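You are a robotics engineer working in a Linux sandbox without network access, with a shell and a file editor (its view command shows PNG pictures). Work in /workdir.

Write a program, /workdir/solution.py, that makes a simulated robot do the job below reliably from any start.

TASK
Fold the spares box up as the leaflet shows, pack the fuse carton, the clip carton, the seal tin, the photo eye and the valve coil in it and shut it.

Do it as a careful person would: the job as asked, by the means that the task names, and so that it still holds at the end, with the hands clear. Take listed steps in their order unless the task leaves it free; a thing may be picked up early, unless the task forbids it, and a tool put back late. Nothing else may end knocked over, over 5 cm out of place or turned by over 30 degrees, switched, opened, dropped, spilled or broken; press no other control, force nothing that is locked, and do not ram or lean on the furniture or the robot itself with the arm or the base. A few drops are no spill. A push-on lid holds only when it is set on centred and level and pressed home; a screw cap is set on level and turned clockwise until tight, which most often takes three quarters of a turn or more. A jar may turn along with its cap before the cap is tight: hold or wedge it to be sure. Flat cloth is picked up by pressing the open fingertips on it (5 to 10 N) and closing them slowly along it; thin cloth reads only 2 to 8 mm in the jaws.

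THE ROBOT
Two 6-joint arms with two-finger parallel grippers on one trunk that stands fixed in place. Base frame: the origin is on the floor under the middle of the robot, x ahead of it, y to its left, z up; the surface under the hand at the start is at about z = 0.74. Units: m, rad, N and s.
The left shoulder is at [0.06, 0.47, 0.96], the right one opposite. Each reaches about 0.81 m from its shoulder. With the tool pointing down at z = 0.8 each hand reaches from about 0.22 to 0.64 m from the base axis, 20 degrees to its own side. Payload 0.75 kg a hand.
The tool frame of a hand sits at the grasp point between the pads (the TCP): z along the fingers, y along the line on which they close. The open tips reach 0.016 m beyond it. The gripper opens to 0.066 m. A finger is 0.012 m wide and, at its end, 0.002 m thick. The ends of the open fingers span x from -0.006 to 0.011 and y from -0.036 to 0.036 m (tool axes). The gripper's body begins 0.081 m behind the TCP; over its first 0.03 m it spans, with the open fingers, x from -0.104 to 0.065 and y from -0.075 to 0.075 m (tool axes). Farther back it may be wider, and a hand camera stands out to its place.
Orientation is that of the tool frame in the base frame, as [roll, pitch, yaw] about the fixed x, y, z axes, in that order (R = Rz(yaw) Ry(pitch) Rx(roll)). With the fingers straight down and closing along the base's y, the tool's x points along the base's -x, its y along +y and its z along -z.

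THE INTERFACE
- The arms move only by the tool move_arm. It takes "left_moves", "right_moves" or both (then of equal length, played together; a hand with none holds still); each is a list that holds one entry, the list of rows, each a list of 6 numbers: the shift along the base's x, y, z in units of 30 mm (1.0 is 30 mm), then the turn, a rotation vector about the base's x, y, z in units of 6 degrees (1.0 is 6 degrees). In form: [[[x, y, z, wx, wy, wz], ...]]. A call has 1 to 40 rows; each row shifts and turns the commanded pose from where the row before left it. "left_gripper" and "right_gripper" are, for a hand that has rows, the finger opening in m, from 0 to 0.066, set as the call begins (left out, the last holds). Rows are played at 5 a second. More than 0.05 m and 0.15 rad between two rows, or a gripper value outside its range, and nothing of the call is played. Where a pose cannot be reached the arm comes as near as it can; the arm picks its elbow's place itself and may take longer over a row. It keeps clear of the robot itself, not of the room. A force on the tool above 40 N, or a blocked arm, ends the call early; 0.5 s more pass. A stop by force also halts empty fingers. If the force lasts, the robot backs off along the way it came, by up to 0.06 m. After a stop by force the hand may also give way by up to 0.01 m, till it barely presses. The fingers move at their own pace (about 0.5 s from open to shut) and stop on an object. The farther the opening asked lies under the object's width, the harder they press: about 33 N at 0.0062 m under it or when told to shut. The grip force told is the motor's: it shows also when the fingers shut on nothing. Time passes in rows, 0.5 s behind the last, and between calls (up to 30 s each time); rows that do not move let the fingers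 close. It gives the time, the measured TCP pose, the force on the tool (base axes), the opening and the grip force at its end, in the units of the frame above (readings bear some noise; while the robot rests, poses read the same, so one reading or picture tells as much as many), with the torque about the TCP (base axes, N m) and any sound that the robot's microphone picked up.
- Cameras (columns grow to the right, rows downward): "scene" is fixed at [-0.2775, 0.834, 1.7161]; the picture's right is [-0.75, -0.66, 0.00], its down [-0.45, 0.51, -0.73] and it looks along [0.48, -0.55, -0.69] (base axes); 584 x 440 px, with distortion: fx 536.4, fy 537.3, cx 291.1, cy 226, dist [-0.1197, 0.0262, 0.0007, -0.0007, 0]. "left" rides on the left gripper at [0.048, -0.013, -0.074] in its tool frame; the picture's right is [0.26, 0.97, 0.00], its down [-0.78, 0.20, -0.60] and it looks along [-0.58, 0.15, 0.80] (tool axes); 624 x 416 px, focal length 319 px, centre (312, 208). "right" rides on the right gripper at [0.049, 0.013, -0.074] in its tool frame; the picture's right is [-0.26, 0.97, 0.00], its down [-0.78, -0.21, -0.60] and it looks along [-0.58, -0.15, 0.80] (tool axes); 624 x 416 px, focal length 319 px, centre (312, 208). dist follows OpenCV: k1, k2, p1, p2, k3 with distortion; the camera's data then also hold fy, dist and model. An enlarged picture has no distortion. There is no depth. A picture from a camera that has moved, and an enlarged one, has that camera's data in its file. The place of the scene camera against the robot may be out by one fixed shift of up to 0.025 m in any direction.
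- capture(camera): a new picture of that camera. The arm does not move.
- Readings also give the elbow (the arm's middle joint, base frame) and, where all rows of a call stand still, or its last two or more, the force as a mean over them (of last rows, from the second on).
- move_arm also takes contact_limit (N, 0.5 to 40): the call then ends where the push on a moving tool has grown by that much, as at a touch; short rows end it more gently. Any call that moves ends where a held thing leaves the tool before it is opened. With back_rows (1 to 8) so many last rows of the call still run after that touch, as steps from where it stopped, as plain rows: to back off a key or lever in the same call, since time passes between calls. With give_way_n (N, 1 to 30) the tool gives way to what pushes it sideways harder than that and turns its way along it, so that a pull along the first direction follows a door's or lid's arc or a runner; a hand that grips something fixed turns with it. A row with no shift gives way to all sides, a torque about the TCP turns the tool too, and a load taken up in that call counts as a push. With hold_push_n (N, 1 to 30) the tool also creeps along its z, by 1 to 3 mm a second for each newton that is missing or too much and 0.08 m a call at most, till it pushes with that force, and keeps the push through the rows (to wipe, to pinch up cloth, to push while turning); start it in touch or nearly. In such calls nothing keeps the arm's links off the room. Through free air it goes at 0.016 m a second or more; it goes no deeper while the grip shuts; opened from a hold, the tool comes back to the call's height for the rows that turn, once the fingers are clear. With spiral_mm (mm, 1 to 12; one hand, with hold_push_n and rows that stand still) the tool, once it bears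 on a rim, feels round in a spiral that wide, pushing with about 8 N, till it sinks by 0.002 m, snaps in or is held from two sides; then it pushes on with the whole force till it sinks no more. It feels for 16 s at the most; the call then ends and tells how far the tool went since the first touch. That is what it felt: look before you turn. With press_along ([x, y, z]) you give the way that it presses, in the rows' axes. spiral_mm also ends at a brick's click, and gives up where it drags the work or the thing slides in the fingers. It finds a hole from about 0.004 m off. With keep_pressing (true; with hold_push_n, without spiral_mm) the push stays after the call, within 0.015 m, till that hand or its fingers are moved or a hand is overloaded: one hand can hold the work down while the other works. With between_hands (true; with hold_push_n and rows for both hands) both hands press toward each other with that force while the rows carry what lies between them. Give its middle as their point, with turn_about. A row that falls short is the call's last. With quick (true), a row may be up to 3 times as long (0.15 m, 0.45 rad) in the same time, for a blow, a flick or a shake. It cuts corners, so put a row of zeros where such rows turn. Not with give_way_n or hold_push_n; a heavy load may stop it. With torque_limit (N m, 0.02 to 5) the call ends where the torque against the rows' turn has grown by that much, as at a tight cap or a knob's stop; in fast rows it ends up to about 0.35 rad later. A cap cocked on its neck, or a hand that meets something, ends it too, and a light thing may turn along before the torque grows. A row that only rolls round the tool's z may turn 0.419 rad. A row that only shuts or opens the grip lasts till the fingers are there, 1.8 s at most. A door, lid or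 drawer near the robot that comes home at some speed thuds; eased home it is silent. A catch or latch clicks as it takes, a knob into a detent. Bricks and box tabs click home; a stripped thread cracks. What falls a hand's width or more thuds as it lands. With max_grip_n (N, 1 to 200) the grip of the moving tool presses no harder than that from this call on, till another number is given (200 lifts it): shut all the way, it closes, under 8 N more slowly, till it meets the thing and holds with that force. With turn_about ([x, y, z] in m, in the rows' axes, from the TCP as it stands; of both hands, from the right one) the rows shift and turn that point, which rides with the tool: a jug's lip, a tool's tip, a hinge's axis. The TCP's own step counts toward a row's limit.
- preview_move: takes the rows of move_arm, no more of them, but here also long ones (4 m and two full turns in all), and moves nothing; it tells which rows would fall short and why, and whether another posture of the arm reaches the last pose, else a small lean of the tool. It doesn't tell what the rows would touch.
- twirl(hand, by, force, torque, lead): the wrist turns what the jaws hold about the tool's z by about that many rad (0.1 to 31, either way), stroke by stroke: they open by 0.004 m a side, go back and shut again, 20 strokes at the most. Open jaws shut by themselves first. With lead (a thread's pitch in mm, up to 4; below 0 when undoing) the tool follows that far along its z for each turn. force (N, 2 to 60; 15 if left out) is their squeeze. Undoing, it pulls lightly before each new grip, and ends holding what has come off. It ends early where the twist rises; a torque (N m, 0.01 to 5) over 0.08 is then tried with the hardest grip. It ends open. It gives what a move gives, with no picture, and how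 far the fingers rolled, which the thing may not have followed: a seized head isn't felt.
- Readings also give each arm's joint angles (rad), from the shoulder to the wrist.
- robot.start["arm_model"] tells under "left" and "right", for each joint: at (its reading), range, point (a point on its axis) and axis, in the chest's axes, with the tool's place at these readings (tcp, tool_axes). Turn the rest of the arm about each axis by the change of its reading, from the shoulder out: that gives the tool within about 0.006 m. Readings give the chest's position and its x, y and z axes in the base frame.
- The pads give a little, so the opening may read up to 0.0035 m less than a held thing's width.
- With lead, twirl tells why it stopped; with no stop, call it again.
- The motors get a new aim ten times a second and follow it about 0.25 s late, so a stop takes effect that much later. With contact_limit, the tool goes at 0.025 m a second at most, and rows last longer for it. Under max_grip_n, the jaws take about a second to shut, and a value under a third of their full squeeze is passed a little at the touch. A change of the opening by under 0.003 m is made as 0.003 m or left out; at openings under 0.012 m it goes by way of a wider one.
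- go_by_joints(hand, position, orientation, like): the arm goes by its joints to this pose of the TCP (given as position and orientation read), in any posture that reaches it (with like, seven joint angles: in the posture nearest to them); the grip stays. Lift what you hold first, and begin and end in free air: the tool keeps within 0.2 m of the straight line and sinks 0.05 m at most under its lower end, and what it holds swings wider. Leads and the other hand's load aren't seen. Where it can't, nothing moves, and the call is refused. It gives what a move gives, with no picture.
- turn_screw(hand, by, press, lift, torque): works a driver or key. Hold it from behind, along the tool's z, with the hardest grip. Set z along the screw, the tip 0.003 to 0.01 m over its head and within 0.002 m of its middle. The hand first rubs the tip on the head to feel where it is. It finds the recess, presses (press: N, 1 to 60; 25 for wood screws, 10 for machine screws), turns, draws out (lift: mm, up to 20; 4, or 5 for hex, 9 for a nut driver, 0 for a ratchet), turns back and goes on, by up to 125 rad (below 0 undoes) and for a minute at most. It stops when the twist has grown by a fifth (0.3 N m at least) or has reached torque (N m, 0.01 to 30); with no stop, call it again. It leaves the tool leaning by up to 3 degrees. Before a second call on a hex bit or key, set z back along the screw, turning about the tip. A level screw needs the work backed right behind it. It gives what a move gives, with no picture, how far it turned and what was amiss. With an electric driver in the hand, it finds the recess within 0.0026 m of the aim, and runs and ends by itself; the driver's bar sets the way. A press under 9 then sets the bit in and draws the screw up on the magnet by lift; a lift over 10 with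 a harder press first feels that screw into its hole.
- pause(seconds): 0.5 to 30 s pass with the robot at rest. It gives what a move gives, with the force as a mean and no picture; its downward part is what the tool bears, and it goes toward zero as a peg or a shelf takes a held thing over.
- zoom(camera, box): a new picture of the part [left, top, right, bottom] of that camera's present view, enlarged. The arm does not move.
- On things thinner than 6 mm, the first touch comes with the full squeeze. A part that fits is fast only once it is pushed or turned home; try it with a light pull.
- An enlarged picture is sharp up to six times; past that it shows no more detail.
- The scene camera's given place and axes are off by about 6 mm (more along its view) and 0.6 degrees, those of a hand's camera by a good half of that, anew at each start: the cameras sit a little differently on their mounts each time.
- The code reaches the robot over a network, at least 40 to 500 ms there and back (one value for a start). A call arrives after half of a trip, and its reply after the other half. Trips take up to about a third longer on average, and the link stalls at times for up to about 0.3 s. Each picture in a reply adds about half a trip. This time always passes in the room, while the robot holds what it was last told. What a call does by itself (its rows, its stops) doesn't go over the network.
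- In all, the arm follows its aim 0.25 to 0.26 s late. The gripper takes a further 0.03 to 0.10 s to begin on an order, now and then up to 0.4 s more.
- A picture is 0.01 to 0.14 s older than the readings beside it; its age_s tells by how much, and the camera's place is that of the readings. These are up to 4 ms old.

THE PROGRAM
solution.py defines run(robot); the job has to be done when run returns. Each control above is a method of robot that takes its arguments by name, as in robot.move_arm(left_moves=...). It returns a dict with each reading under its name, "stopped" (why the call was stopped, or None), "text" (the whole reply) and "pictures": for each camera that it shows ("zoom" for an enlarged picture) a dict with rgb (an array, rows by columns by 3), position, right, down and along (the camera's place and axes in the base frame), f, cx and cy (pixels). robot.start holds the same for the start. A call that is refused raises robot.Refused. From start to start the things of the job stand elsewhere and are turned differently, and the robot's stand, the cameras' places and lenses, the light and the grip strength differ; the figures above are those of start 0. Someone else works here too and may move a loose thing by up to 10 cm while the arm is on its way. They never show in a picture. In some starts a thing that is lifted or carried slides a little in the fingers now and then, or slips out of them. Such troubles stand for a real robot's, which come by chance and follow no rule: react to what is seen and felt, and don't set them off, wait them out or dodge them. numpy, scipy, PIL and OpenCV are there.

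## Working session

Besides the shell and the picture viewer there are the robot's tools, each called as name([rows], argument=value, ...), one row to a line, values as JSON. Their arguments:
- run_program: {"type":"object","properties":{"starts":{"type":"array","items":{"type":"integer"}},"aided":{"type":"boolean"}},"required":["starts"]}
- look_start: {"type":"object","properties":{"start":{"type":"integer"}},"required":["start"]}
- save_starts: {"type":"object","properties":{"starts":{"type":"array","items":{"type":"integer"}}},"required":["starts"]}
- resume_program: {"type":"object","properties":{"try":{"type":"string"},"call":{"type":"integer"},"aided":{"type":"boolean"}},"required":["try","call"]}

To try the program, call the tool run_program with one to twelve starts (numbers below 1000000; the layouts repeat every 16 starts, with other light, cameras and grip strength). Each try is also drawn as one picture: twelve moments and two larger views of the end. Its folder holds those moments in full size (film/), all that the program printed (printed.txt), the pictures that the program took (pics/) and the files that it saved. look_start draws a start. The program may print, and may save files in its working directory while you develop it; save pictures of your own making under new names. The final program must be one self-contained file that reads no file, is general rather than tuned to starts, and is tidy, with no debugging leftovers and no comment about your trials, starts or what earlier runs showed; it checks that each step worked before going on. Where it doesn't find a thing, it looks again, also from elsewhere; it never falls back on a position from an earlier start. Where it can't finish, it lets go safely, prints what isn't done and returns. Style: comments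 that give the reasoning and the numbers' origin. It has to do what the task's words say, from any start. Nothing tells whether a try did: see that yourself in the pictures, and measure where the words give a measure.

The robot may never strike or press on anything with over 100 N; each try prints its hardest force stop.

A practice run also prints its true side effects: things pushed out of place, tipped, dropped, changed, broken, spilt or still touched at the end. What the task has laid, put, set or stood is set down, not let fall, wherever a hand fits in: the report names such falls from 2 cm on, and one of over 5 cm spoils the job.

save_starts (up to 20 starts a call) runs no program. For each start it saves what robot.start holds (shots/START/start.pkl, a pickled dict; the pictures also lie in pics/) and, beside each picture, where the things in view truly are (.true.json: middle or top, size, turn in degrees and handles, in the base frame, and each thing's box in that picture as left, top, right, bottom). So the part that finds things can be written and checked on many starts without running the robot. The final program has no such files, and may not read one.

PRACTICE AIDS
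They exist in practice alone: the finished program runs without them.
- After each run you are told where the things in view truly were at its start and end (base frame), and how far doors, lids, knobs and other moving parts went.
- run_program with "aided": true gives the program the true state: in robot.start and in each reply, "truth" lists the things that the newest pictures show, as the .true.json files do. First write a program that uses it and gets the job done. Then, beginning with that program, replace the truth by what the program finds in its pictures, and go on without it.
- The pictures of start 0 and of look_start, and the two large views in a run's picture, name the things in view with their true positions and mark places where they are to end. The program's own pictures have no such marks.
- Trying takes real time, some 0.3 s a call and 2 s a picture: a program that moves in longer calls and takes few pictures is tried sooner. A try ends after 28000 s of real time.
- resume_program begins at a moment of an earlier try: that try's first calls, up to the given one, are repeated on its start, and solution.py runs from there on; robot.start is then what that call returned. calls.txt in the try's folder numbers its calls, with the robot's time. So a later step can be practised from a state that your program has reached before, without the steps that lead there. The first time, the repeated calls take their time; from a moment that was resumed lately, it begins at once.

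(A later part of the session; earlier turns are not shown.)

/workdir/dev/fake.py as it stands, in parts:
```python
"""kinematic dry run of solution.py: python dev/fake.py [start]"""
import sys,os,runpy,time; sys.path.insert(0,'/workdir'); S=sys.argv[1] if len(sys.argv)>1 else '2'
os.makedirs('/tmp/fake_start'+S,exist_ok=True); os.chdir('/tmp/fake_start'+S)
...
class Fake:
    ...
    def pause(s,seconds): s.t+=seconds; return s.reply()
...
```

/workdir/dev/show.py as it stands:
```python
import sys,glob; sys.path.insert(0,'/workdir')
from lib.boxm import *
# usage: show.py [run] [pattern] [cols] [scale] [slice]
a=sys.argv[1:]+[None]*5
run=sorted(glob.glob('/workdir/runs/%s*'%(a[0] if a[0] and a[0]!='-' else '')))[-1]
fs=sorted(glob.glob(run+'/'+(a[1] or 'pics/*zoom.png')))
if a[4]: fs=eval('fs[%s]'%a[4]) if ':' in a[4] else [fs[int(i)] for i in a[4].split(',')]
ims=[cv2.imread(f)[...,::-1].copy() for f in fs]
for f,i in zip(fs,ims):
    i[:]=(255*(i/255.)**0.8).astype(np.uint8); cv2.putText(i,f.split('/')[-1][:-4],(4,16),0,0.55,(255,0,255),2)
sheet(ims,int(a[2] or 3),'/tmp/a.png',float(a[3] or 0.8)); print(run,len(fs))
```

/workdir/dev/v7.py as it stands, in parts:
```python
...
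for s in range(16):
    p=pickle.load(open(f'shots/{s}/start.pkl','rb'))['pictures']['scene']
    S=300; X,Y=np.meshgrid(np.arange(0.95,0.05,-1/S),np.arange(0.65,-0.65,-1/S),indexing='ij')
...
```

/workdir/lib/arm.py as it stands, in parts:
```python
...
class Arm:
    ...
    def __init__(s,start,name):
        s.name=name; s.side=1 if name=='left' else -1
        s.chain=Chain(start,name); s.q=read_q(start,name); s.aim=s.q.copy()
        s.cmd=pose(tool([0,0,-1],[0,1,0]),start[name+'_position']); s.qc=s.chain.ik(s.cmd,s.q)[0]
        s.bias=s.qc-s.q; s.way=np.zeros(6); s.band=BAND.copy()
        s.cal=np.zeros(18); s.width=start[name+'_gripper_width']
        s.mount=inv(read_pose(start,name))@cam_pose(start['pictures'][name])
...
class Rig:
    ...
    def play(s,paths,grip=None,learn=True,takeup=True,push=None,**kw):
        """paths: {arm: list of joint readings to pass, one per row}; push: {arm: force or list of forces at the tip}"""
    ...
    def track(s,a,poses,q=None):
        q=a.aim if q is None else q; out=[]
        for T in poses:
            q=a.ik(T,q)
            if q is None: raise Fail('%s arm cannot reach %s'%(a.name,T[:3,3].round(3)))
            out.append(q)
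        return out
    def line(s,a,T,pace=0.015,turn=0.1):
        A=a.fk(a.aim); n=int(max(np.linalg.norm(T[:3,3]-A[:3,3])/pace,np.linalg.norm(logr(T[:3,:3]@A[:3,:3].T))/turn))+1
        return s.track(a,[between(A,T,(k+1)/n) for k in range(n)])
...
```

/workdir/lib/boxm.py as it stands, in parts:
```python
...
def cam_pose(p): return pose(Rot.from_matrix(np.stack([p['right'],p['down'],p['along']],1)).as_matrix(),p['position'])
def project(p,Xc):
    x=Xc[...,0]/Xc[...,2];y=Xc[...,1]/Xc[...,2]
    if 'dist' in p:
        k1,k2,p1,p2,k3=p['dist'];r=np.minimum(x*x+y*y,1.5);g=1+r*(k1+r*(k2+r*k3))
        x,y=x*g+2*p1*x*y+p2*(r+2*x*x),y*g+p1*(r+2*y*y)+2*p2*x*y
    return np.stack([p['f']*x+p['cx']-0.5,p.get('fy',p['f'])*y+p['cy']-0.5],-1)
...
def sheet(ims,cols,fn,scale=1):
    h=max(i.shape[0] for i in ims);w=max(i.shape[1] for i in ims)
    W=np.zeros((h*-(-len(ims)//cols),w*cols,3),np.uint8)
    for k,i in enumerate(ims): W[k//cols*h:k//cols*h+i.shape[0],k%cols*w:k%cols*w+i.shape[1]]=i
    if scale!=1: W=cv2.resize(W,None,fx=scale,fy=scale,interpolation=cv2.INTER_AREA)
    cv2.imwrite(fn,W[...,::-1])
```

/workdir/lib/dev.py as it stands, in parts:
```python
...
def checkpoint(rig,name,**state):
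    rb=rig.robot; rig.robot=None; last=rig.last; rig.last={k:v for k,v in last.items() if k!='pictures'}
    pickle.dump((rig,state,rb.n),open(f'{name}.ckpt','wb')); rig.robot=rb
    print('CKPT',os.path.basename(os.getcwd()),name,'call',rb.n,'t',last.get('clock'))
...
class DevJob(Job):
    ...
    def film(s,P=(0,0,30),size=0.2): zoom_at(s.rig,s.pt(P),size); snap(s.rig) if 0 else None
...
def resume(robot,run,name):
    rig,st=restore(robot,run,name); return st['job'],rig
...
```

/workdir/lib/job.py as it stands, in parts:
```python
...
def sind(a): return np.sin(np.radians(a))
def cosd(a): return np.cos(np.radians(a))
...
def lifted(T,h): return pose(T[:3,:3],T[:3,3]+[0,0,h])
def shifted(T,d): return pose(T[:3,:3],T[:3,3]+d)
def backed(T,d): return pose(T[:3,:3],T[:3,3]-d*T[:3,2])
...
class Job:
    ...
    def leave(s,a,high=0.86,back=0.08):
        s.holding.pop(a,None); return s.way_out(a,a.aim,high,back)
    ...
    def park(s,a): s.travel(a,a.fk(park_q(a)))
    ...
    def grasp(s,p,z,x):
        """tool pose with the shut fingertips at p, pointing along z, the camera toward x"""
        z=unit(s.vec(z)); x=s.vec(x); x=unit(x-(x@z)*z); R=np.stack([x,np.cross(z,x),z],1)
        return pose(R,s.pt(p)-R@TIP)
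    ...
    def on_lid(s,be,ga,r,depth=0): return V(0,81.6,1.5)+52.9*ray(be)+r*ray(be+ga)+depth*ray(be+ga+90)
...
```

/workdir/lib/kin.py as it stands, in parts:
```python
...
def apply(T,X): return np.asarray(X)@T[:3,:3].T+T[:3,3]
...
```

```bash
cd /workdir
cat > solution.py <<'E'
import sys; sys.path.insert(0,'/workdir')
from lib.dev import *
def run(robot):
    s,rig=resume(robot,'056_start2','above')
    a=s.lidarm; b=s.frontarm; P=s.lid_pose; F={b:-16*UP}
    def H(h,tilt): return s.grasp((0,-77+5*cosd(tilt),56+5*sind(tilt)+h),(0,sind(tilt),-cosd(tilt)),(0,1,1))
    def straddle(ga,slack=1,r=50):
        B=s.on_lid(90,ga,r,-2.5); dy=83.1+slack-B[1]; dz=min(B[2]-38,np.sqrt(65**2-dy**2),dy*1.15); return P(90,ga,r,np.degrees(np.arctan2(dz,dy)),np.hypot(dy,dz)),np.hypot(dy,dz)/1000
    def Q(ga,fl,d=28,off=0):
        t=90+ga+fl; tip=s.on_lid(90,ga,153.1)+d*ray(t)-(2+off)*ray(t+90)
        return s.grasp(tip+V(0,-3.5,-3.5),(0,1,-1),(0,1,1))
    rig.go({b:H(6,45)},tol=0.001); s.rep('above',b)
    b.touch=TIP; rig.play({b:rig.line(b,H(0,45),0.004)+[b.ik(H(0,45))]*2},push={b:np.outer([0,0.3,0.6,1],-16*UP)}); s.rep('held',b)
    rig.play({a:rig.track(a,[P(*p) for p in np.linspace((42,10,130,38),(90,26,125,38),12)])}); s.rep('up',a)
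    rig.play({a:rig.track(a,[P(90,*p) for p in np.linspace((26,125,38),(45,60,42),10)])}); s.rep('slid',a)
    for ga,sl in ((48,8),(57,4),(65,1)):
        T,w=straddle(ga,sl); rig.go({a:T},0.006,{a:w},tol=0.001 if sl==1 else None); s.rep('lid',a)
    s.rep('  ',b); s.ck('low')
    rig.play({b:[b.aim]*2+rig.track(b,[shifted(H(h,45),s.vec((0,-y/1000,0))) for h,y in ((4,2),(12,14),(26,22))])+rig.line(b,Q(65,72,28,8))}); s.rep('before',b)
    for fl in (80,94,108):
        rig.go({b:Q(65,fl)},0.005); s.rep('flap',b)
    s.film()
    for ga in (69,73,77):
        T,w=straddle(ga,0); rig.go({a:T,b:Q(ga,106,26)},0.005,{a:w}); s.rep('both',b); s.rep('   ',a)
    s.film(); s.ck('in')
    rig.go({b:shifted(Q(77,106,26),s.vec((0,-0.03,0.02)))}); s.rep('away',b)
    T=lambda ga:s.grasp(s.on_lid(90,ga,135,-1.5)+V(0,3.5,3.5),(0,1,-1),(0,1,1))
    rig.go({b:shifted(T(70),s.vec((0,-0.04,0)))}); rig.go({b:T(70)})
    rig.play({b:rig.track(b,[T(g) for g in np.linspace(70,92,10)])}); s.rep('press',b); rig.pause(6); s.ck('shut')
    rig.play({a:[a.aim]+rig.line(a,backed(a.fk(a.aim),0.06))},{a:OPEN}); s.rep('off',a)
    rig.play({b:[b.aim]+rig.line(b,lifted(T(90),0.06),0.008)}); s.rep('off',b); s.film()
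    rig.play({a:s.leave(a,0.98),b:s.leave(b,0.98)}); s.park(a); s.park(b); rig.pause(20); s.film(); s.see(); s.rep('end',a)
E
python dev/fake.py 2 | grep -E '!!|Err|sim|Fail'
```

```text
  !! posture left [ 0.4  27.69 87.75] [ 0.67  0.55  1.89  1.55  0.52 -0.45]
sim 73 s, 30 calls, cpu 0.3 s
```

resume_program(try="056_start2", call=466, aided=true)

```text
start 2: the program ran to its end; ended at 971 s after 34 calls; force stops 0; side effects: none; picture: runs/058_start2/film.png
truly, at the start (base frame, m): spares box middle [0.397, -0.009, 0.741], turned 2.0 degrees; fuse carton middle [0.383, -0.287, 0.75], turned -97.0 degrees; spares box inside top [0.397, -0.008, 0.743], turned 2.0 degrees; clip carton middle [0.562, 0.375, 0.75], turned 79.0 degrees; seal tin middle [0.538, -0.311, 0.749], turned -177.0 degrees; photo eye middle [0.584, -0.224, 0.75], turned 178.0 degrees; valve coil middle [0.451, 0.382, 0.751], turned 46.0 degrees; spares box left front ear middle [0.279, -0.122, 0.741], turned to -0.0 degrees (shut 90.0, open 0.0); spares box wall top middle [0.403, -0.147, 0.741], turned to -0.0 degrees (shut 90.0, open 0.0); spares box front wall middle [0.402, -0.117, 0.741], turned to -0.0 degrees (shut 90.0, open 0.0); spares box inner wall middle [0.404, -0.177, 0.741], turned to -0.0 degrees (shut 90.0, open 0.0); spares box left back ear middle [0.27, 0.093, 0.741], turned to 0.0 degrees (shut 90.0, open 0.0); spares box left side middle [0.274, -0.014, 0.741], turned to 0.0 degrees (shut 90.0, open 0.0); spares box back wall middle [0.393, 0.099, 0.741], turned to -0.0 degrees (shut 90.0, open 0.0); spares box left lid wing middle [0.276, 0.2, 0.741], turned to 0.0 degrees (shut 90.0, open 0.0); spares box lid middle [0.388, 0.202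, 0.741], turned to 0.0 degrees (shut 90.0, open 0.0)
truly, at the end (base frame, m): spares box middle [0.401, -0.016, 0.742], turned 11.0 degrees; fuse carton middle [0.384, -0.285, 0.75], turned -97.0 degrees; clip carton middle [0.562, 0.375, 0.75], turned 79.0 degrees; seal tin middle [0.538, -0.311, 0.749], turned -177.0 degrees; photo eye middle [0.584, -0.224, 0.75], turned 178.0 degrees; valve coil middle [0.453, 0.384, 0.751], turned 43.0 degrees; spares box left front ear middle [0.35, -0.106, 0.768], turned to 89.6 degrees (shut 90.0, open 0.0); spares box wall top middle [0.416, -0.094, 0.795], turned to 81.8 degrees (shut 90.0, open 0.0); spares box front wall middle [0.416, -0.097, 0.768], turned to 89.5 degrees (shut 90.0, open 0.0); spares box inner wall middle [0.415, -0.09, 0.769], turned to 97.4 degrees (shut 90.0, open 0.0); spares box back wall middle [0.385, 0.065, 0.768], turned to 87.7 degrees (shut 90.0, open 0.0); spares box lid flap middle [0.414, -0.085, 0.769], turned to 86.3 degrees (shut 90.0, open 0.0); spares box left back ear middle [0.32, 0.048, 0.768], turned to 89.6 degrees (shut 90.0, open 0.0); spares box left side middle [0.306, -0.035, 0.768], turned to 90.1 degrees (shut 90.0, open 0.0); spares box left lid wing middle [0.31, -0.03, 0.772], turned to 90.4 degrees (shut 90.0, open 0.0)
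truly, parts that move: spares box left front ear turns from 90 (shut) to 0 (open) degrees: -0 at the start, -0 to 89.6 on the way, 89.6 at the end; spares box wall top turns from 90 (shut) to 0 (open) degrees: -0 at the start, -0 to 81.8 on the way, 81.8 at the end; spares box front wall turns from 90 (shut) to 0 (open) degrees: -0 at the start, -0 to 89.6 on the way, 89.5 at the end; spares box inner wall turns from 90 (shut) to 0 (open) degrees: -0 at the start, -0 to 98.2 on the way, 97.4 at the end; spares box left back ear turns from 90 (shut) to 0 (open) degrees: 0 at the start, 0 to 90.1 on the way, 89.6 at the end; spares box left side turns from 90 (shut) to 0 (open) degrees: 0 at the start, 0 to 90.2 on the way, 90.1 at the end; spares box back wall turns from 90 (shut) to 0 (open) degrees: -0 at the start, -0 to 90.5 on the way, 87.7 at the end; spares box left lid wing turns from 90 (shut) to 0 (open) degrees: 0 at the start, 0 to 90.4 on the way, 90.4 at the end
above r [0, -77, 62] w0/26 [-5, -3, 2] 
held r [0, -78, 57] w0/25 [0, 0, 19] B=(404, -7, 742, 10, 0)
up l [1, 31, 161] w0/24 [-6, 6, 1] lid=26
slid l [4, 46, 98] w0/24 [0, 0, 5] back=90 lid=40 B=(404, -7, 741, 10, 0)
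lid l [4, 97, 43, 4, 50, 88] w66/0 [0, -1, 5] top=82 inner=97 lid=44
lid l [3, 91, 36, 3, 44, 82] w66/0 [-4, 5, 5] lid=55
lid l [0, 83, 38, 0, 37, 78] w61/0 [7, -2, -1] lid=64
   r [0, -78, 57] w0/25 [0, -1, 21] 
CKPT 058_start2 low call 477 t 909.6
before r [0, -92, 94] w0/26 [5, 2, -5] lid=57 flap=76 B=(401, -15, 741, 11, 0)
flap r [0, -84, 91] w0/26 [-4, -5, 2] flap=89 B=(402, -15, 741, 11, 0)
flap r [1, -77, 87] w0/26 [-6, -5, 0] flap=99
flap r [1, -71, 84] w0/26 [-5, -5, 2] lid=56 flap=108
both r [0, -72, 77] w0/25 [2, -1, 1] lid=59 flap=112 B=(402, -18, 741, 11, 0)
    l [-5, 76, 45, -6, 30, 82] w59/2 [-3, 5, 8] 
both r [1, -75, 66] w0/26 [1, -1, 0] back=89 lid=64 flap=111
    l [-5, 77, 44, -5, 28, 79] w60/2 [-2, 3, 9] 
both r [0, -76, 54] w0/25 [2, -1, 0] back=90 lid=68
    l [-5, 76, 43, -5, 26, 74] w60/4 [-3, 3, 12] 
CKPT 058_start2 in call 486 t 920.2
away r [-2, -100, 78] w0/26 [5, 3, -3] back=88 lid=81 flap=94 B=(401, -16, 741, 11, 0)
press r [3, -54, 54] w0/26 [1, 0, 4] lid=93 flap=87
CKPT 058_start2 shut call 491 t 933.8
off l [-6, 121, 74, -6, 64, 107] w66/0 [5, -5, -4] back=89 lid=94 flap=86
off r [1, -55, 112] w0/26 [1, 0, -4] back=88 B=(401, -16, 742, 11, 0)
end l [21, 455, 223, 5, 392, 227] w66/0 0
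```

```bash
cd /workdir; python dev/show.py 058 'pics/*zoom.png' 2 0.9
```

```text
/workdir/runs/058_start2 4
```

View /tmp/a.png

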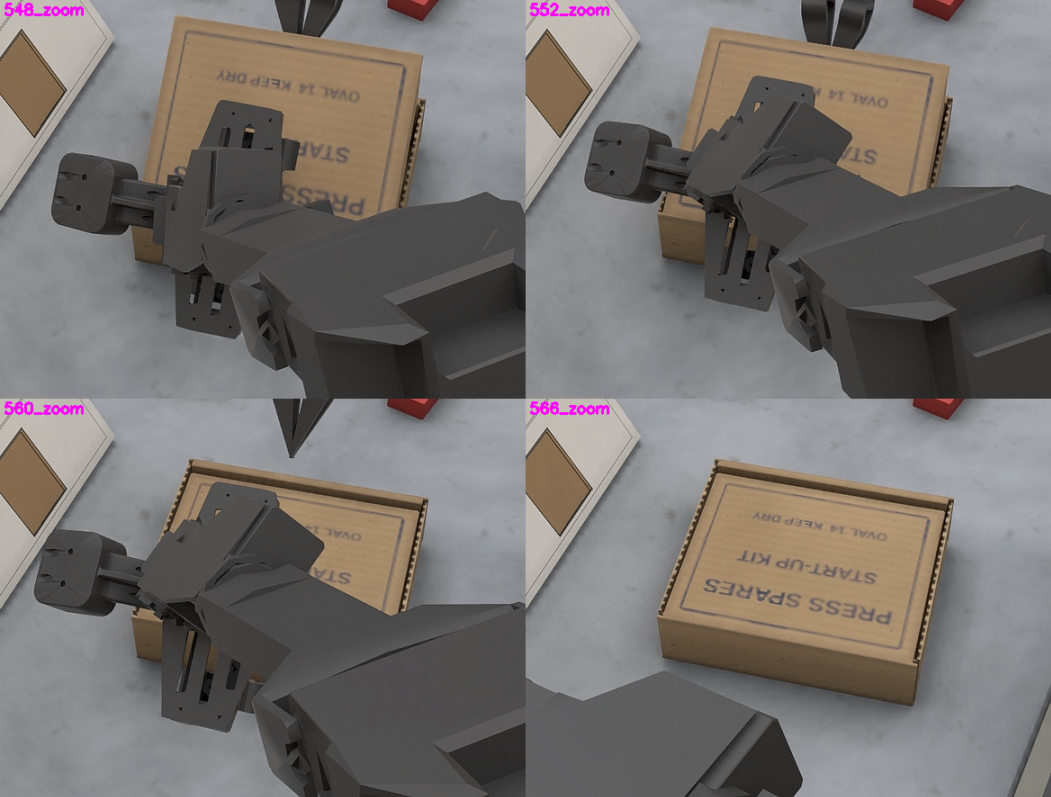

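```bash
cd /workdir; cat > /tmp/top.py <<'E'
import sys,pickle; sys.path.insert(0,'/workdir')
from lib.boxm import *
ims=[]
for s in range(16):
    p=pickle.load(open(f'shots/{s}/start.pkl','rb'))['pictures']['scene']
    print(s,np.round(p['position'],2),round(p['f']),p['rgb'].shape,end=' | ')
    x,y=np.meshgrid(np.arange(1.0,0.05,-0.004),np.arange(0.85,-0.85,-0.004),indexing='ij')
    uv=project(p,apply(inv(cam_pose(p)),np.stack([x,y,0*x+0.74],-1))).astype(np.float32)
    im=cv2.remap(p['rgb'],uv[...,0],uv[...,1],cv2.INTER_LINEAR); im=(255*(im/255.)**0.8).astype(np.uint8)
    f=lambda x,y:(int((0.85-y)/0.004),int((1.0-x)/0.004))
    m=-1 if s==4 else 1
    cv2.rectangle(im,f(0.55,0.385*m),f(0.21,-0.25*m),(255,255,0),1)
    for sg in (1,-1): cv2.circle(im,f(0.06,0.47*sg),int(0.57/0.004),(0,255,255),1)
    cv2.putText(im,str(s),(4,16),0,0.6,(255,0,255),2); ims.append(im)
sheet(ims,4,'/tmp/a.png')
E
python /tmp/top.py
```

```text
0 [-0.28  0.83  1.72] 536 (440, 584, 3) | 1 [ 0.01 -0.3   1.57] 419 (440, 584, 3) | 2 [0.16 0.57 1.56] 412 (440, 584, 3) | 3 [-0.23 -0.28  1.43] 479 (440, 584, 3) | 4 [ 0.09 -0.82  1.43] 436 (440, 584, 3) | 5 [-0.86  1.25  2.17] 536 (440, 584, 3) | 6 [0.11 0.42 1.63] 460 (440, 584, 3) | 7 [ 0.28 -0.97  1.64] 536 (440, 584, 3) | 8 [-0.34 -1.03  2.17] 536 (440, 584, 3) | 9 [-0.15 -0.5   1.49] 474 (440, 584, 3) | 10 [ 0.1  -0.63  1.75] 536 (440, 584, 3) | 11 [-0.49 -0.83  2.08] 536 (440, 584, 3) | 12 [-0.34 -0.76  2.17] 536 (440, 584, 3) | 13 [0.47 0.75 1.41] 430 (440, 584, 3) | 14 [-0.14 -0.51  1.95] 536 (440, 584, 3) | 15 [-0.26  0.74  1.77] 536 (440, 584, 3) | 
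```

View /tmp/a.png

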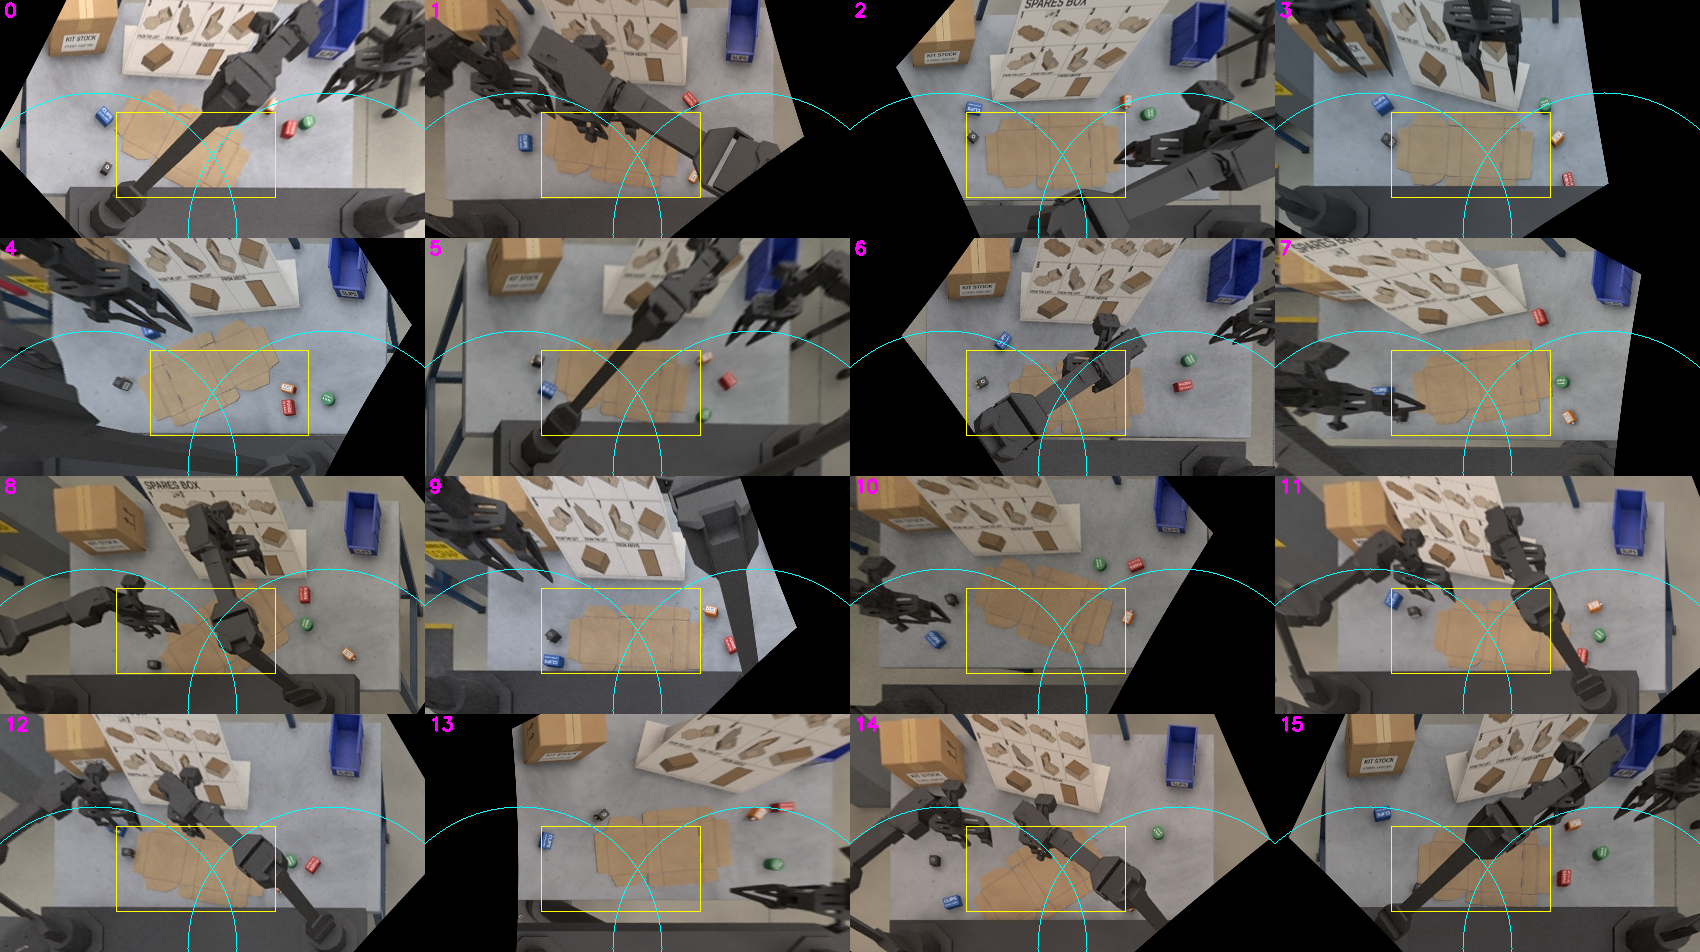

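```bash
cd /workdir
python - <<'E'
import pickle,json,glob,numpy as np
np.set_printoptions(suppress=True,linewidth=160,precision=4)
s=pickle.load(open('shots/2/start.pkl','rb'))
for h in ('left','right'):
    m=s['arm_model'][h]
    for k in m: print(h,k,np.round(m[k],4).tolist())
s2=pickle.load(open('shots/7/start.pkl','rb')); print(s2['arm_model']==s['arm_model'], s2['chest position'],s2['arm_model']['left']['at'])
print({k:v for k,v in s['pictures']['left'].items() if k!='rgb'})
sz=set()
for n in range(16):
    f=glob.glob(f'shots/{n}/**/*scene*.true.json',recursive=True)[0]; J=json.load(open(f)); J=J if isinstance(J,list) else J['things']; o=[]
    for t in J:
        if 'size' in t and 'centre' in t:
            sz.add((t['name'],tuple(t['size'])))
            if 'box' not in t['name']:
                x,y,_=t['centre']; d=np.array([x-.06,y-.47*np.sign(y)]); o.append('%s %.2f %.2f d%.2f a%d'%(t['name'][:4],x,y,np.linalg.norm(d),abs((t['yaw']-np.degrees(np.arctan2(d[1],d[0]))+90)%180-90)))
    print(n,'|'.join(o))
print(sz)
E
cat /tmp/roll.py; echo; cat runs/041_start2/solution.py; echo; cat runs/046_start2/solution.py
```

```text
left at [1.0573, 0.295, 0.0, 1.1277, 0.0, 1.7361, 1.0519]
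left range [[-3.0543, 3.0543], [-1.8151, 1.2217], [0.0, 0.0], [0.0349, 3.1067], [-3.0543, 3.0543], [-1.8326, 2.1991], [-3.0543, 3.0543]]
left point [[0.06, 0.47, -0.048], [0.06, 0.47, 0.0], [0.06, 0.47, 0.0], [0.1308, 0.3444, 0.2697], [0.228, 0.1721, 0.2993], [0.2766, 0.086, 0.314], [0.2757, 0.0875, 0.2093]]
left axis [[0.0, 0.0, -1.0], [0.871, 0.4912, 0.0], [0.0, 0.0, 0.0], [0.871, 0.4912, 0.0], [-0.4858, 0.8615, -0.1477], [0.871, 0.4912, -0.0001], [0.0085, -0.0148, 0.9999]]
import sys; sys.path.insert(0,'/workdir')
from lib.dev import *
def run(robot):
    s,rig=resume(robot,'041_start2','front1')
    a=s.frontarm; b=s.lidarm; o=V(0,-1,0); d=V(-1,0,0); H=V(0,-81.6,1.5); ray=lambda t:o*cosd(t)+UP*sind(t)
    def on_inner(al,be,r): return H+53.1*ray(al)+6.8*ray(al+min(90,be*0.62))+r*ray(al+be)-1.5*ray(al+be+90)
    def roll_pose(al,be,tau,w,off=0):
        B=on_inner(al,be,39)+o*off; c=ray(180-tau)
        return s.leaning(a,B-w*c,-ray(90-tau),c,w/1000,d,d)
    def width(be,tau,slack): return (on_inner(90,be,39)[1]+83.1+slack)/cosd(tau)
    s.travel(a,roll_pose(50,46,50,60,14),0.06,high=0.88); rig.settle([a]); s.rep('before',a)
    rig.play({a:rig.track(a,[roll_pose(t,48,50,60) for t in np.linspace(50,86,8)])}); s.rep('in',a); s.film()
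    for be,tau,slack in ((60,47,4),(75,36,2),(90,23,1),(105,12,0),(120,2,0),(135,-4,0),(150,-7,0),(165,-10,1),(175,-10,2)):
        w=width(be,tau,slack); T=roll_pose(90,be,tau,w)
        r=rig.play({a:rig.line(a,T,0.006)},{a:w/1000}); s.rep('roll %d'%be,a)
        if be in (90,135): s.film()
        if r['stopped']: break
    s.film(); s.ck('rolled')
    r=rig.play({a:[a.aim]},{a:0.0},takeup=False,push={a:s.vec((0,3,0))}); s.rep('squeeze',a); print([(k,v) for k,v in r.items() if k[:4] not in ('left','righ','ches','text','trut','pict')])
    rig.play({a:[a.aim]},{a:0.03},takeup=False); s.rep('open',a); s.clear(a); s.film(); s.see(); s.rep('clear',a); s.ck('front')

import sys; sys.path.insert(0,'/workdir')
from lib.dev import *
def run(robot):
    s,rig=resume(robot,'039_start2','pinched')
    a=s.frontarm; b=s.lidarm; o=V(0,-1,0); d=V(-1,0,0); H=V(0,-81.6,1.5); ray=lambda t:o*cosd(t)+UP*sind(t)
    def on_inner(al,be,r): return H+53.1*ray(al)+6.8*ray(al+be*0.45)+r*ray(al+be)-1.5*ray(al+be+90)
    def raise_pose(al,be,off=0):
        th=al+be; tilt=np.interp(th,[50,130],[38,8])
        tip=on_inner(al,be,51.3)-12*ray(max(th,84-tilt)); tip[2]=max(tip[2],2.5)
        return s.leaning(a,tip+o*off,-ray(90-tilt),-ray(-tilt),OPEN,d,d)
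    rig.go({a:lifted(raise_pose(0,12,22),0.02)},grip={a:OPEN}); rig.go({a:raise_pose(0,12,18)},tol=0.002); s.rep('out',a)
    rig.go({a:raise_pose(0,12,0)},tol=0.002); s.rep('under',a); a.touch=TIP
    way=[(0,12),(15,27),(35,32),(55,38),(66,48),(70,60),(72,72),(72,84),(72,95)]
    for p,q in zip(way,way[1:]):
        ps=np.linspace(p,q,5)[1:]
        rig.play({a:rig.track(a,[raise_pose(*t) for t in ps])},push={a:[s.vec(2*ray(sum(t)+90)-2*o*max(0,1-t[0]/40)) for t in ps]}); s.rep('up %s'%(q,),a)
        rig.pause(1.5)
    s.film(); rig.pause(5); s.rep('held',a)
    rig.play({a:rig.track(a,[raise_pose(*t) for t in np.linspace((72,95),(40,45),6)])},learn=False); s.rep('eased',a); s.see(); s.film(); s.ck('front1')

import sys; sys.path.insert(0,'/workdir')
from lib.dev import *
def run(robot):
    s,rig=resume(robot,'044_start2','rolled')
    a=s.frontarm; b=s.lidarm
    def say(n,r): s.rep(n,a); print([(k,v) for k,v in r.items() if k[:4] not in ('left','righ','ches','text','trut','pict','stop','cloc')])
    for k in range(5):
        T=shifted(a.fk(),s.vec((0,-0.001,0.002))); r=rig.play({a:rig.line(a,T)},{a:0.0},learn=False); say('squeeze',r)
        if a.width<0.012: break
    s.film(); T=a.fk(a.aim)
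    say('soft',rig.play({a:[a.aim]},{a:0.0},takeup=False,max_grip_n=16))
    for h in (3,6,9,12):
        say('down',rig.play({a:rig.line(a,lifted(T,-h/1000))},learn=False,max_grip_n=16))
    s.film((0,-70,20),0.12)
    rig.play({a:rig.line(a,a.fk())},learn=False)
    rig.play({a:[a.aim]},{a:0.03},takeup=False,max_grip_n=200); s.rep('open',a); s.clear(a); s.film(); s.see(); s.rep('clear',a); s.ck('front')Traceback (most recent call last):
  File "<stdin>", line 6, in <module>
    return _wrapfunc(a, 'round', decimals=decimals, out=out)
    return _wrapit(obj, method, *args, **kwds)
    result = getattr(arr, method)(*args, **kwds)
numpy._core._exceptions._UFuncOutputCastingError: Cannot cast ufunc 'multiply' output from dtype('float64') to dtype('bool') with casting rule 'same_kind'
```

```bash
cd /workdir; cat runs/041_start2/printed.txt | cut -c1-150; cat runs/044_start2/printed.txt | cut -c1-150;  cat runs/046_start2/printed.txt | cut -c1-150; grep -n "def front" -A32 runs/041_start2/solution.py | head -5
```

```text
out r [-1, -148, 44, 0, -199, 4] w65/0 [2, 3, 11] top=0 inner=12 B=(373, -27, 741, 2, 0)
under r [4, -136, 42, 3, -188, 2] w66/0 [-5, -13, 15] B=(373, -28, 741, 2, 0)
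up (15, 27) r [-12, -105, 80, -9, -157, 39] w66/0 [1, 0, -7] front=19 top=7 inner=22
up (35, 32) r [-12, -79, 103, -9, -135, 68] w66/0 [0, -2, -6] front=43
up (55, 38) r [-12, -41, 109, -9, -102, 85] w66/0 [-4, -7, -1] front=69 top=6 inner=21
up (66, 48) r [-13, -15, 103, -9, -79, 87] w66/0 [-5, -7, 1] front=85 inner=20
up (70, 60) r [-12, 0, 92, -8, -65, 83] w66/0 [-5, -8, 3] fearR=91 front=90 top=11 inner=27
up (72, 72) r [-12, 7, 85, -8, -58, 77] w66/0 [-6, -10, 4] fearL=96 fearR=93 front=91 top=23 inner=32 B=(374, -28, 741, 2, 0)
up (72, 84) r [-12, 13, 79, -8, -52, 70] w66/0 [-5, -9, 6] fearR=94 top=40
up (72, 95) r [-11, 15, 71, -7, -50, 63] w66/0 [-4, -8, 5] fearL=97 fearR=96 top=53
held r [-11, 17, 71, -7, -49, 62] w66/0 [-4, -6, 4] fearL=100 top=56 inner=30
eased r [-10, -61, 103, -6, -121, 76] w66/0 [6, 4, -2] fearL=90 fearR=90 front=52 top=30 inner=16
CKPT 041_start2 front1 call 268 t None
before r [1, -128, 88, 0, -167, 42] w60/0 [4, 2, -4] B=(374, -29, 741, 2, 0)
in r [1, -59, 88, 1, -97, 42] w60/0 [-2, -3, 3] front=83 top=35 inner=17
roll 60 r [1, -44, 81, 1, -87, 35] w63/0 [-4, -3, 3] fearR=92 front=90 top=40 inner=20
roll 75 r [1, -39, 71, 1, -84, 38] w56/0 [0, -2, -2] fearL=91 fearR=94 top=49 inner=24
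roll 90 r [1, -38, 61, 1, -85, 41] w51/0 [-3, -4, 4] fearL=92 fearR=96 front=91 top=58 inner=28
roll 105 r [2, -36, 52, 2, -83, 42] w47/0 [-4, -6, 5] sideR=86 fearL=93 top=65 inner=36
roll 120 r [1, -41, 39, 2, -83, 38] w42/0 [-3, -5, 5] sideR=88 fearL=94 fearR=94 top=81 inner=37
roll 135 r [-1, -48, 28, -1, -85, 31] w37/0 [-2, -4, 4] sideR=90 fearL=92 fearR=92 front=90 top=96 inner=40
STOPPED stopped in row 3 (right hand): the held thing left the tool; the commanded pose is now the measured one
roll 150 r [0, -55, 22, 0, -84, 26] w29/3 [-5, -7, 6] fearL=91 fearR=91 top=98 inner=52 B=(375, -29, 741, 2, 0)
roll 165 r [1, -59, 22, 1, -83, 26] w24/17 [-6, -9, 12] top=97 inner=61 B=(375, -28, 741, 2, 0)
roll 175 r [1, -61, 22, 1, -83, 26] w22/26 [-1, 2, 20] fearL=92 fearR=92 top=89 inner=72
CKPT 044_start2 rolled call 288 t 556.1
squeeze r [0, -63, 22, 0, -83, 25] w20/28 [-1, -3, 20] top=84 inner=80
[('stopped', None), ('clock', 557.0)]
open r [-6, -59, 8, -5, -90, 14] w31/3 [4, 7, 7] fearL=90 fearR=90 front=89 top=88 inner=76
clear r [-2, -187, 95, -8, -216, 101] w30/0 0 sideR=86 front=52 top=56 inner=40 B=(374, -29, 741, 2, 0)
CKPT 044_start2 front call 293 t None
squeeze r [1, -67, 23, 1, -83, 25] w16/20 [4, 5, 8] sideL=90 top=72 inner=98
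[]
squeeze r [2, -74, 23, 2, -83, 24] w10/32 [5, 8, 6] top=69 inner=111
[]
soft r [2, -73, 23, 2, -84, 24] w10/18 [-2, -5, 0] fearR=90 top=70 inner=110 B=(375, -28, 742, 2, 0)
[]
down r [2, -73, 22, 2, -83, 24] w10/18 [-7, -9, 17] top=76 inner=105 B=(375, -28, 741, 2, 0)
[]
down r [2, -72, 21, 2, -83, 22] w11/16 [-1, -3, 20] top=80 inner=100 click, click
[('heard', 'click, click')]
down r [2, -73, 18, 2, -84, 20] w11/17 [-1, -4, 20] 
[]
down r [3, -73, 16, 3, -84, 18] w11/18 [-7, -10, 21] 
[]
open r [0, -62, 4, 0, -92, 9] w30/0 [2, 2, -2] fearL=90 inner=99
clear r [-2, -182, 101, -8, -211, 106] w30/0 0 
CKPT 046_start2 front call 302 t None
```

```bash
cd /workdir; python - <<'E'
import pickle,json,glob,numpy as np
np.set_printoptions(suppress=True,linewidth=160,precision=4)
s=pickle.load(open('shots/2/start.pkl','rb'))
print({k:v for k,v in s['arm_model']['left'].items() if k not in('at','range','point','axis')})
print(s['arm_model']['right'])
s2=pickle.load(open('shots/7/start.pkl','rb')); print(s2['arm_model']==s['arm_model'], s2['chest position'],s2['arm_model']['left']['at'])
print({k:v for k,v in s['pictures']['left'].items() if k!='rgb'})
sz=set()
for n in range(16):
    f=glob.glob(f'shots/{n}/**/*scene*.true.json',recursive=True)[0]; J=json.load(open(f)); J=J if isinstance(J,list) else J['things']; o=[]
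    for t in J:
        if 'size' in t and 'centre' in t:
            sz.add((t['name'],tuple(t['size'])))
            if 'box' not in t['name']:
                x,y,_=t['centre']; d=np.array([x-.06,y-.47*np.sign(y)]); o.append('%s %.2f %.2f d%.2f a%d'%(t['name'][:4],x,y,np.linalg.norm(d),abs((t['yaw']-np.degrees(np.arctan2(d[1],d[0]))+90)%180-90)))
    p=pickle.load(open(f'shots/{n}/start.pkl','rb'))['pictures']['left']
    print(n,'|'.join(o),p['f'],p['rgb'].shape[:2],'dist' in p)
print(sz)
import cv2
sys=None
ims=[cv2.imread(f'shots/{n}/pics/000_{h}.png') if glob.glob(f'shots/{n}/pics/000_{h}.png') else pickle.load(open(f'shots/{n}/start.pkl','rb'))['pictures'][h]['rgb'][...,::-1] for n,h in ((0,'right'),(3,'right'),(7,'left'),(10,'left'),(9,'left'),(14,'right'))]
ims=[cv2.resize(i,(624,416)) for i in ims]
cv2.imwrite('/tmp/a.png',cv2.resize(np.vstack([np.hstack(ims[:3]),np.hstack(ims[3:])]),None,fx=.8,fy=.8,interpolation=cv2.INTER_AREA))
E
```

```text
{'slides': [False, False, False, False, False, False, False], 'tcp': [0.275, 0.0889, 0.1143], 'tool_axes': [[-1.0, 0.0045, 0.0077], [0.0047, 0.9999, 0.0148], [-0.0077, 0.0148, -0.9999]]}
{'at': [0.89483, 0.22096, 0.0, 1.30498, -0.00017, 1.63101, 0.89029], 'range': [[-3.05433, 3.05433], [-1.81514, 1.22173], [0.0, 0.0], [0.03491, 3.10669], [-3.05433, 3.05433], [-1.8326, 2.19911], [-3.05433, 3.05433]], 'point': [[0.06, -0.47, -0.0481], [0.06, -0.47, 0.0], [0.06, -0.47, 0.0], [0.1375, -0.3734, 0.2797], [0.2625, -0.2175, 0.2886], [0.325, -0.1396, 0.2931], [0.324, -0.1409, 0.1883]], 'axis': [[0.0, 0.0, 1.0], [-0.7801, 0.6257, 0.0], [0.0, 0.0, 0.0], [-0.7801, 0.6257, 0.0], [0.6251, 0.7793, 0.0448], [-0.7801, 0.6257, -0.0003], [-0.0095, -0.0122, -0.9999]], 'slides': [False, False, False, False, False, False, False], 'tcp': [0.3232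, -0.142, 0.0934], 'tool_axes': [[-1.0, -0.0036, 0.0087], [-0.0037, 0.9999, -0.0122], [-0.0087, -0.0122, -0.9999]]}
False [-0.0, -0.0001, 0.9601] [0.94736, 0.47822, 0.0, 1.11352, 0.00052, 1.56818, 0.9423]
{'position': array([0.2264, 0.0757, 1.1486]), 'right': array([-0.2502,  0.9681,  0.0161]), 'down': array([0.7816, 0.1921, 0.5935]), 'along': array([ 0.5714,  0.1611, -0.8047]), 'f': 319.2, 'cx': 312.0, 'cy': 208.0, 'age_s': 0.045}
0 fuse 0.45 -0.28 d0.43 a38|clip 0.49 0.45 d0.43 a47|seal 0.48 -0.35 d0.43 a2|phot 0.54 -0.21 d0.55 a57|valv 0.30 0.44 d0.24 a21 319.2 (416, 624) False
1 fuse 0.58 -0.22 d0.57 a13|clip 0.42 0.42 d0.36 a8|seal 0.42 -0.30 d0.40 a8|phot 0.28 -0.23 d0.32 a77|valv 0.56 0.39 d0.51 a51 319.2 (416, 624) False
2 fuse 0.38 -0.29 d0.37 a53|clip 0.56 0.38 d0.51 a89|seal 0.54 -0.31 d0.50 a15|phot 0.58 -0.22 d0.58 a27|valv 0.45 0.38 d0.40 a58 319.2 (416, 624) False
3 fuse 0.25 -0.30 d0.26 a26|clip 0.55 0.41 d0.49 a49|seal 0.54 -0.21 d0.55 a81|phot 0.42 -0.26 d0.42 a76|valv 0.41 0.39 d0.36 a17 319.2 (416, 624) False
4 fuse 0.30 -0.33 d0.28 a22|clip 0.60 0.20 d0.60 a43|seal 0.33 -0.48 d0.27 a70|phot 0.37 -0.32 d0.35 a50|valv 0.39 0.30 d0.37 a2 319.2 (416, 624) False
5 fuse 0.41 -0.34 d0.37 a17|clip 0.36 0.38 d0.32 a79|seal 0.27 -0.24 d0.31 a52|phot 0.49 -0.24 d0.49 a84|valv 0.47 0.42 d0.42 a80 319.2 (416, 624) False
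6 fuse 0.40 -0.46 d0.34 a79|clip 0.57 0.25 d0.55 a12|seal 0.50 -0.48 d0.44 a32|phot 0.55 -0.22 d0.55 a18|valv 0.40 0.33 d0.37 a38 319.2 (416, 624) False
7 fuse 0.68 -0.22 d0.67 a1|clip 0.38 0.37 d0.34 a69|seal 0.43 -0.31 d0.40 a72|phot 0.29 -0.35 d0.26 a4|valv 0.28 0.31 d0.28 a27 319.2 (416, 624) False
8 fuse 0.52 -0.38 d0.47 a9|clip 0.43 0.30 d0.41 a1|seal 0.40 -0.39 d0.35 a30|phot 0.28 -0.56 d0.24 a70|valv 0.25 0.21 d0.32 a35 319.2 (416, 624) False
9 fuse 0.32 -0.37 d0.28 a1|clip 0.26 0.32 d0.24 a59|phot 0.45 -0.29 d0.43 a52|valv 0.35 0.33 d0.32 a21 319.2 (416, 624) False
10 fuse 0.65 -0.28 d0.62 a86|clip 0.36 0.51 d0.30 a35|seal 0.65 -0.13 d0.68 a20|phot 0.45 -0.25 d0.45 a54|valv 0.51 0.44 d0.45 a28 319.2 (416, 624) False
11 fuse 0.28 -0.38 d0.24 a30|clip 0.50 0.37 d0.45 a13|seal 0.36 -0.44 d0.30 a44|phot 0.47 -0.43 d0.42 a74|valv 0.46 0.28 d0.44 a49 319.2 (416, 624) False
12 fuse 0.38 -0.39 d0.33 a50|clip 0.52 0.39 d0.47 a77|seal 0.39 -0.30 d0.37 a0|phot 0.29 -0.26 d0.31 a37|valv 0.42 0.34 d0.38 a74 319.2 (416, 624) False
13 fuse 0.61 -0.53 d0.56 a80|clip 0.48 0.38 d0.43 a1|seal 0.39 -0.50 d0.33 a31|phot 0.58 -0.43 d0.53 a43|valv 0.58 0.17 d0.60 a19 319.2 (416, 624) False
14 fuse 0.39 -0.23 d0.41 a74|clip 0.27 0.44 d0.21 a65|seal 0.55 -0.38 d0.49 a29|phot 0.26 -0.26 d0.29 a0|valv 0.43 0.51 d0.37 a5 319.2 (416, 624) False
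15 fuse 0.33 -0.28 d0.33 a36|clip 0.58 0.43 d0.53 a73|seal 0.43 -0.43 d0.37 a10|phot 0.54 -0.32 d0.50 a86|valv 0.29 0.28 d0.30 a68 319.2 (416, 624) False
{('valve coil', (0.047, 0.03, 0.022)), ('clip carton', (0.06, 0.04, 0.02)), ('photo eye', (0.058, 0.03, 0.02)), ('fuse carton', (0.056, 0.036, 0.02)), ('seal tin', (0.048, 0.048, 0.019)), ('spares box', (0.193, 0.163, 0.003))}
```

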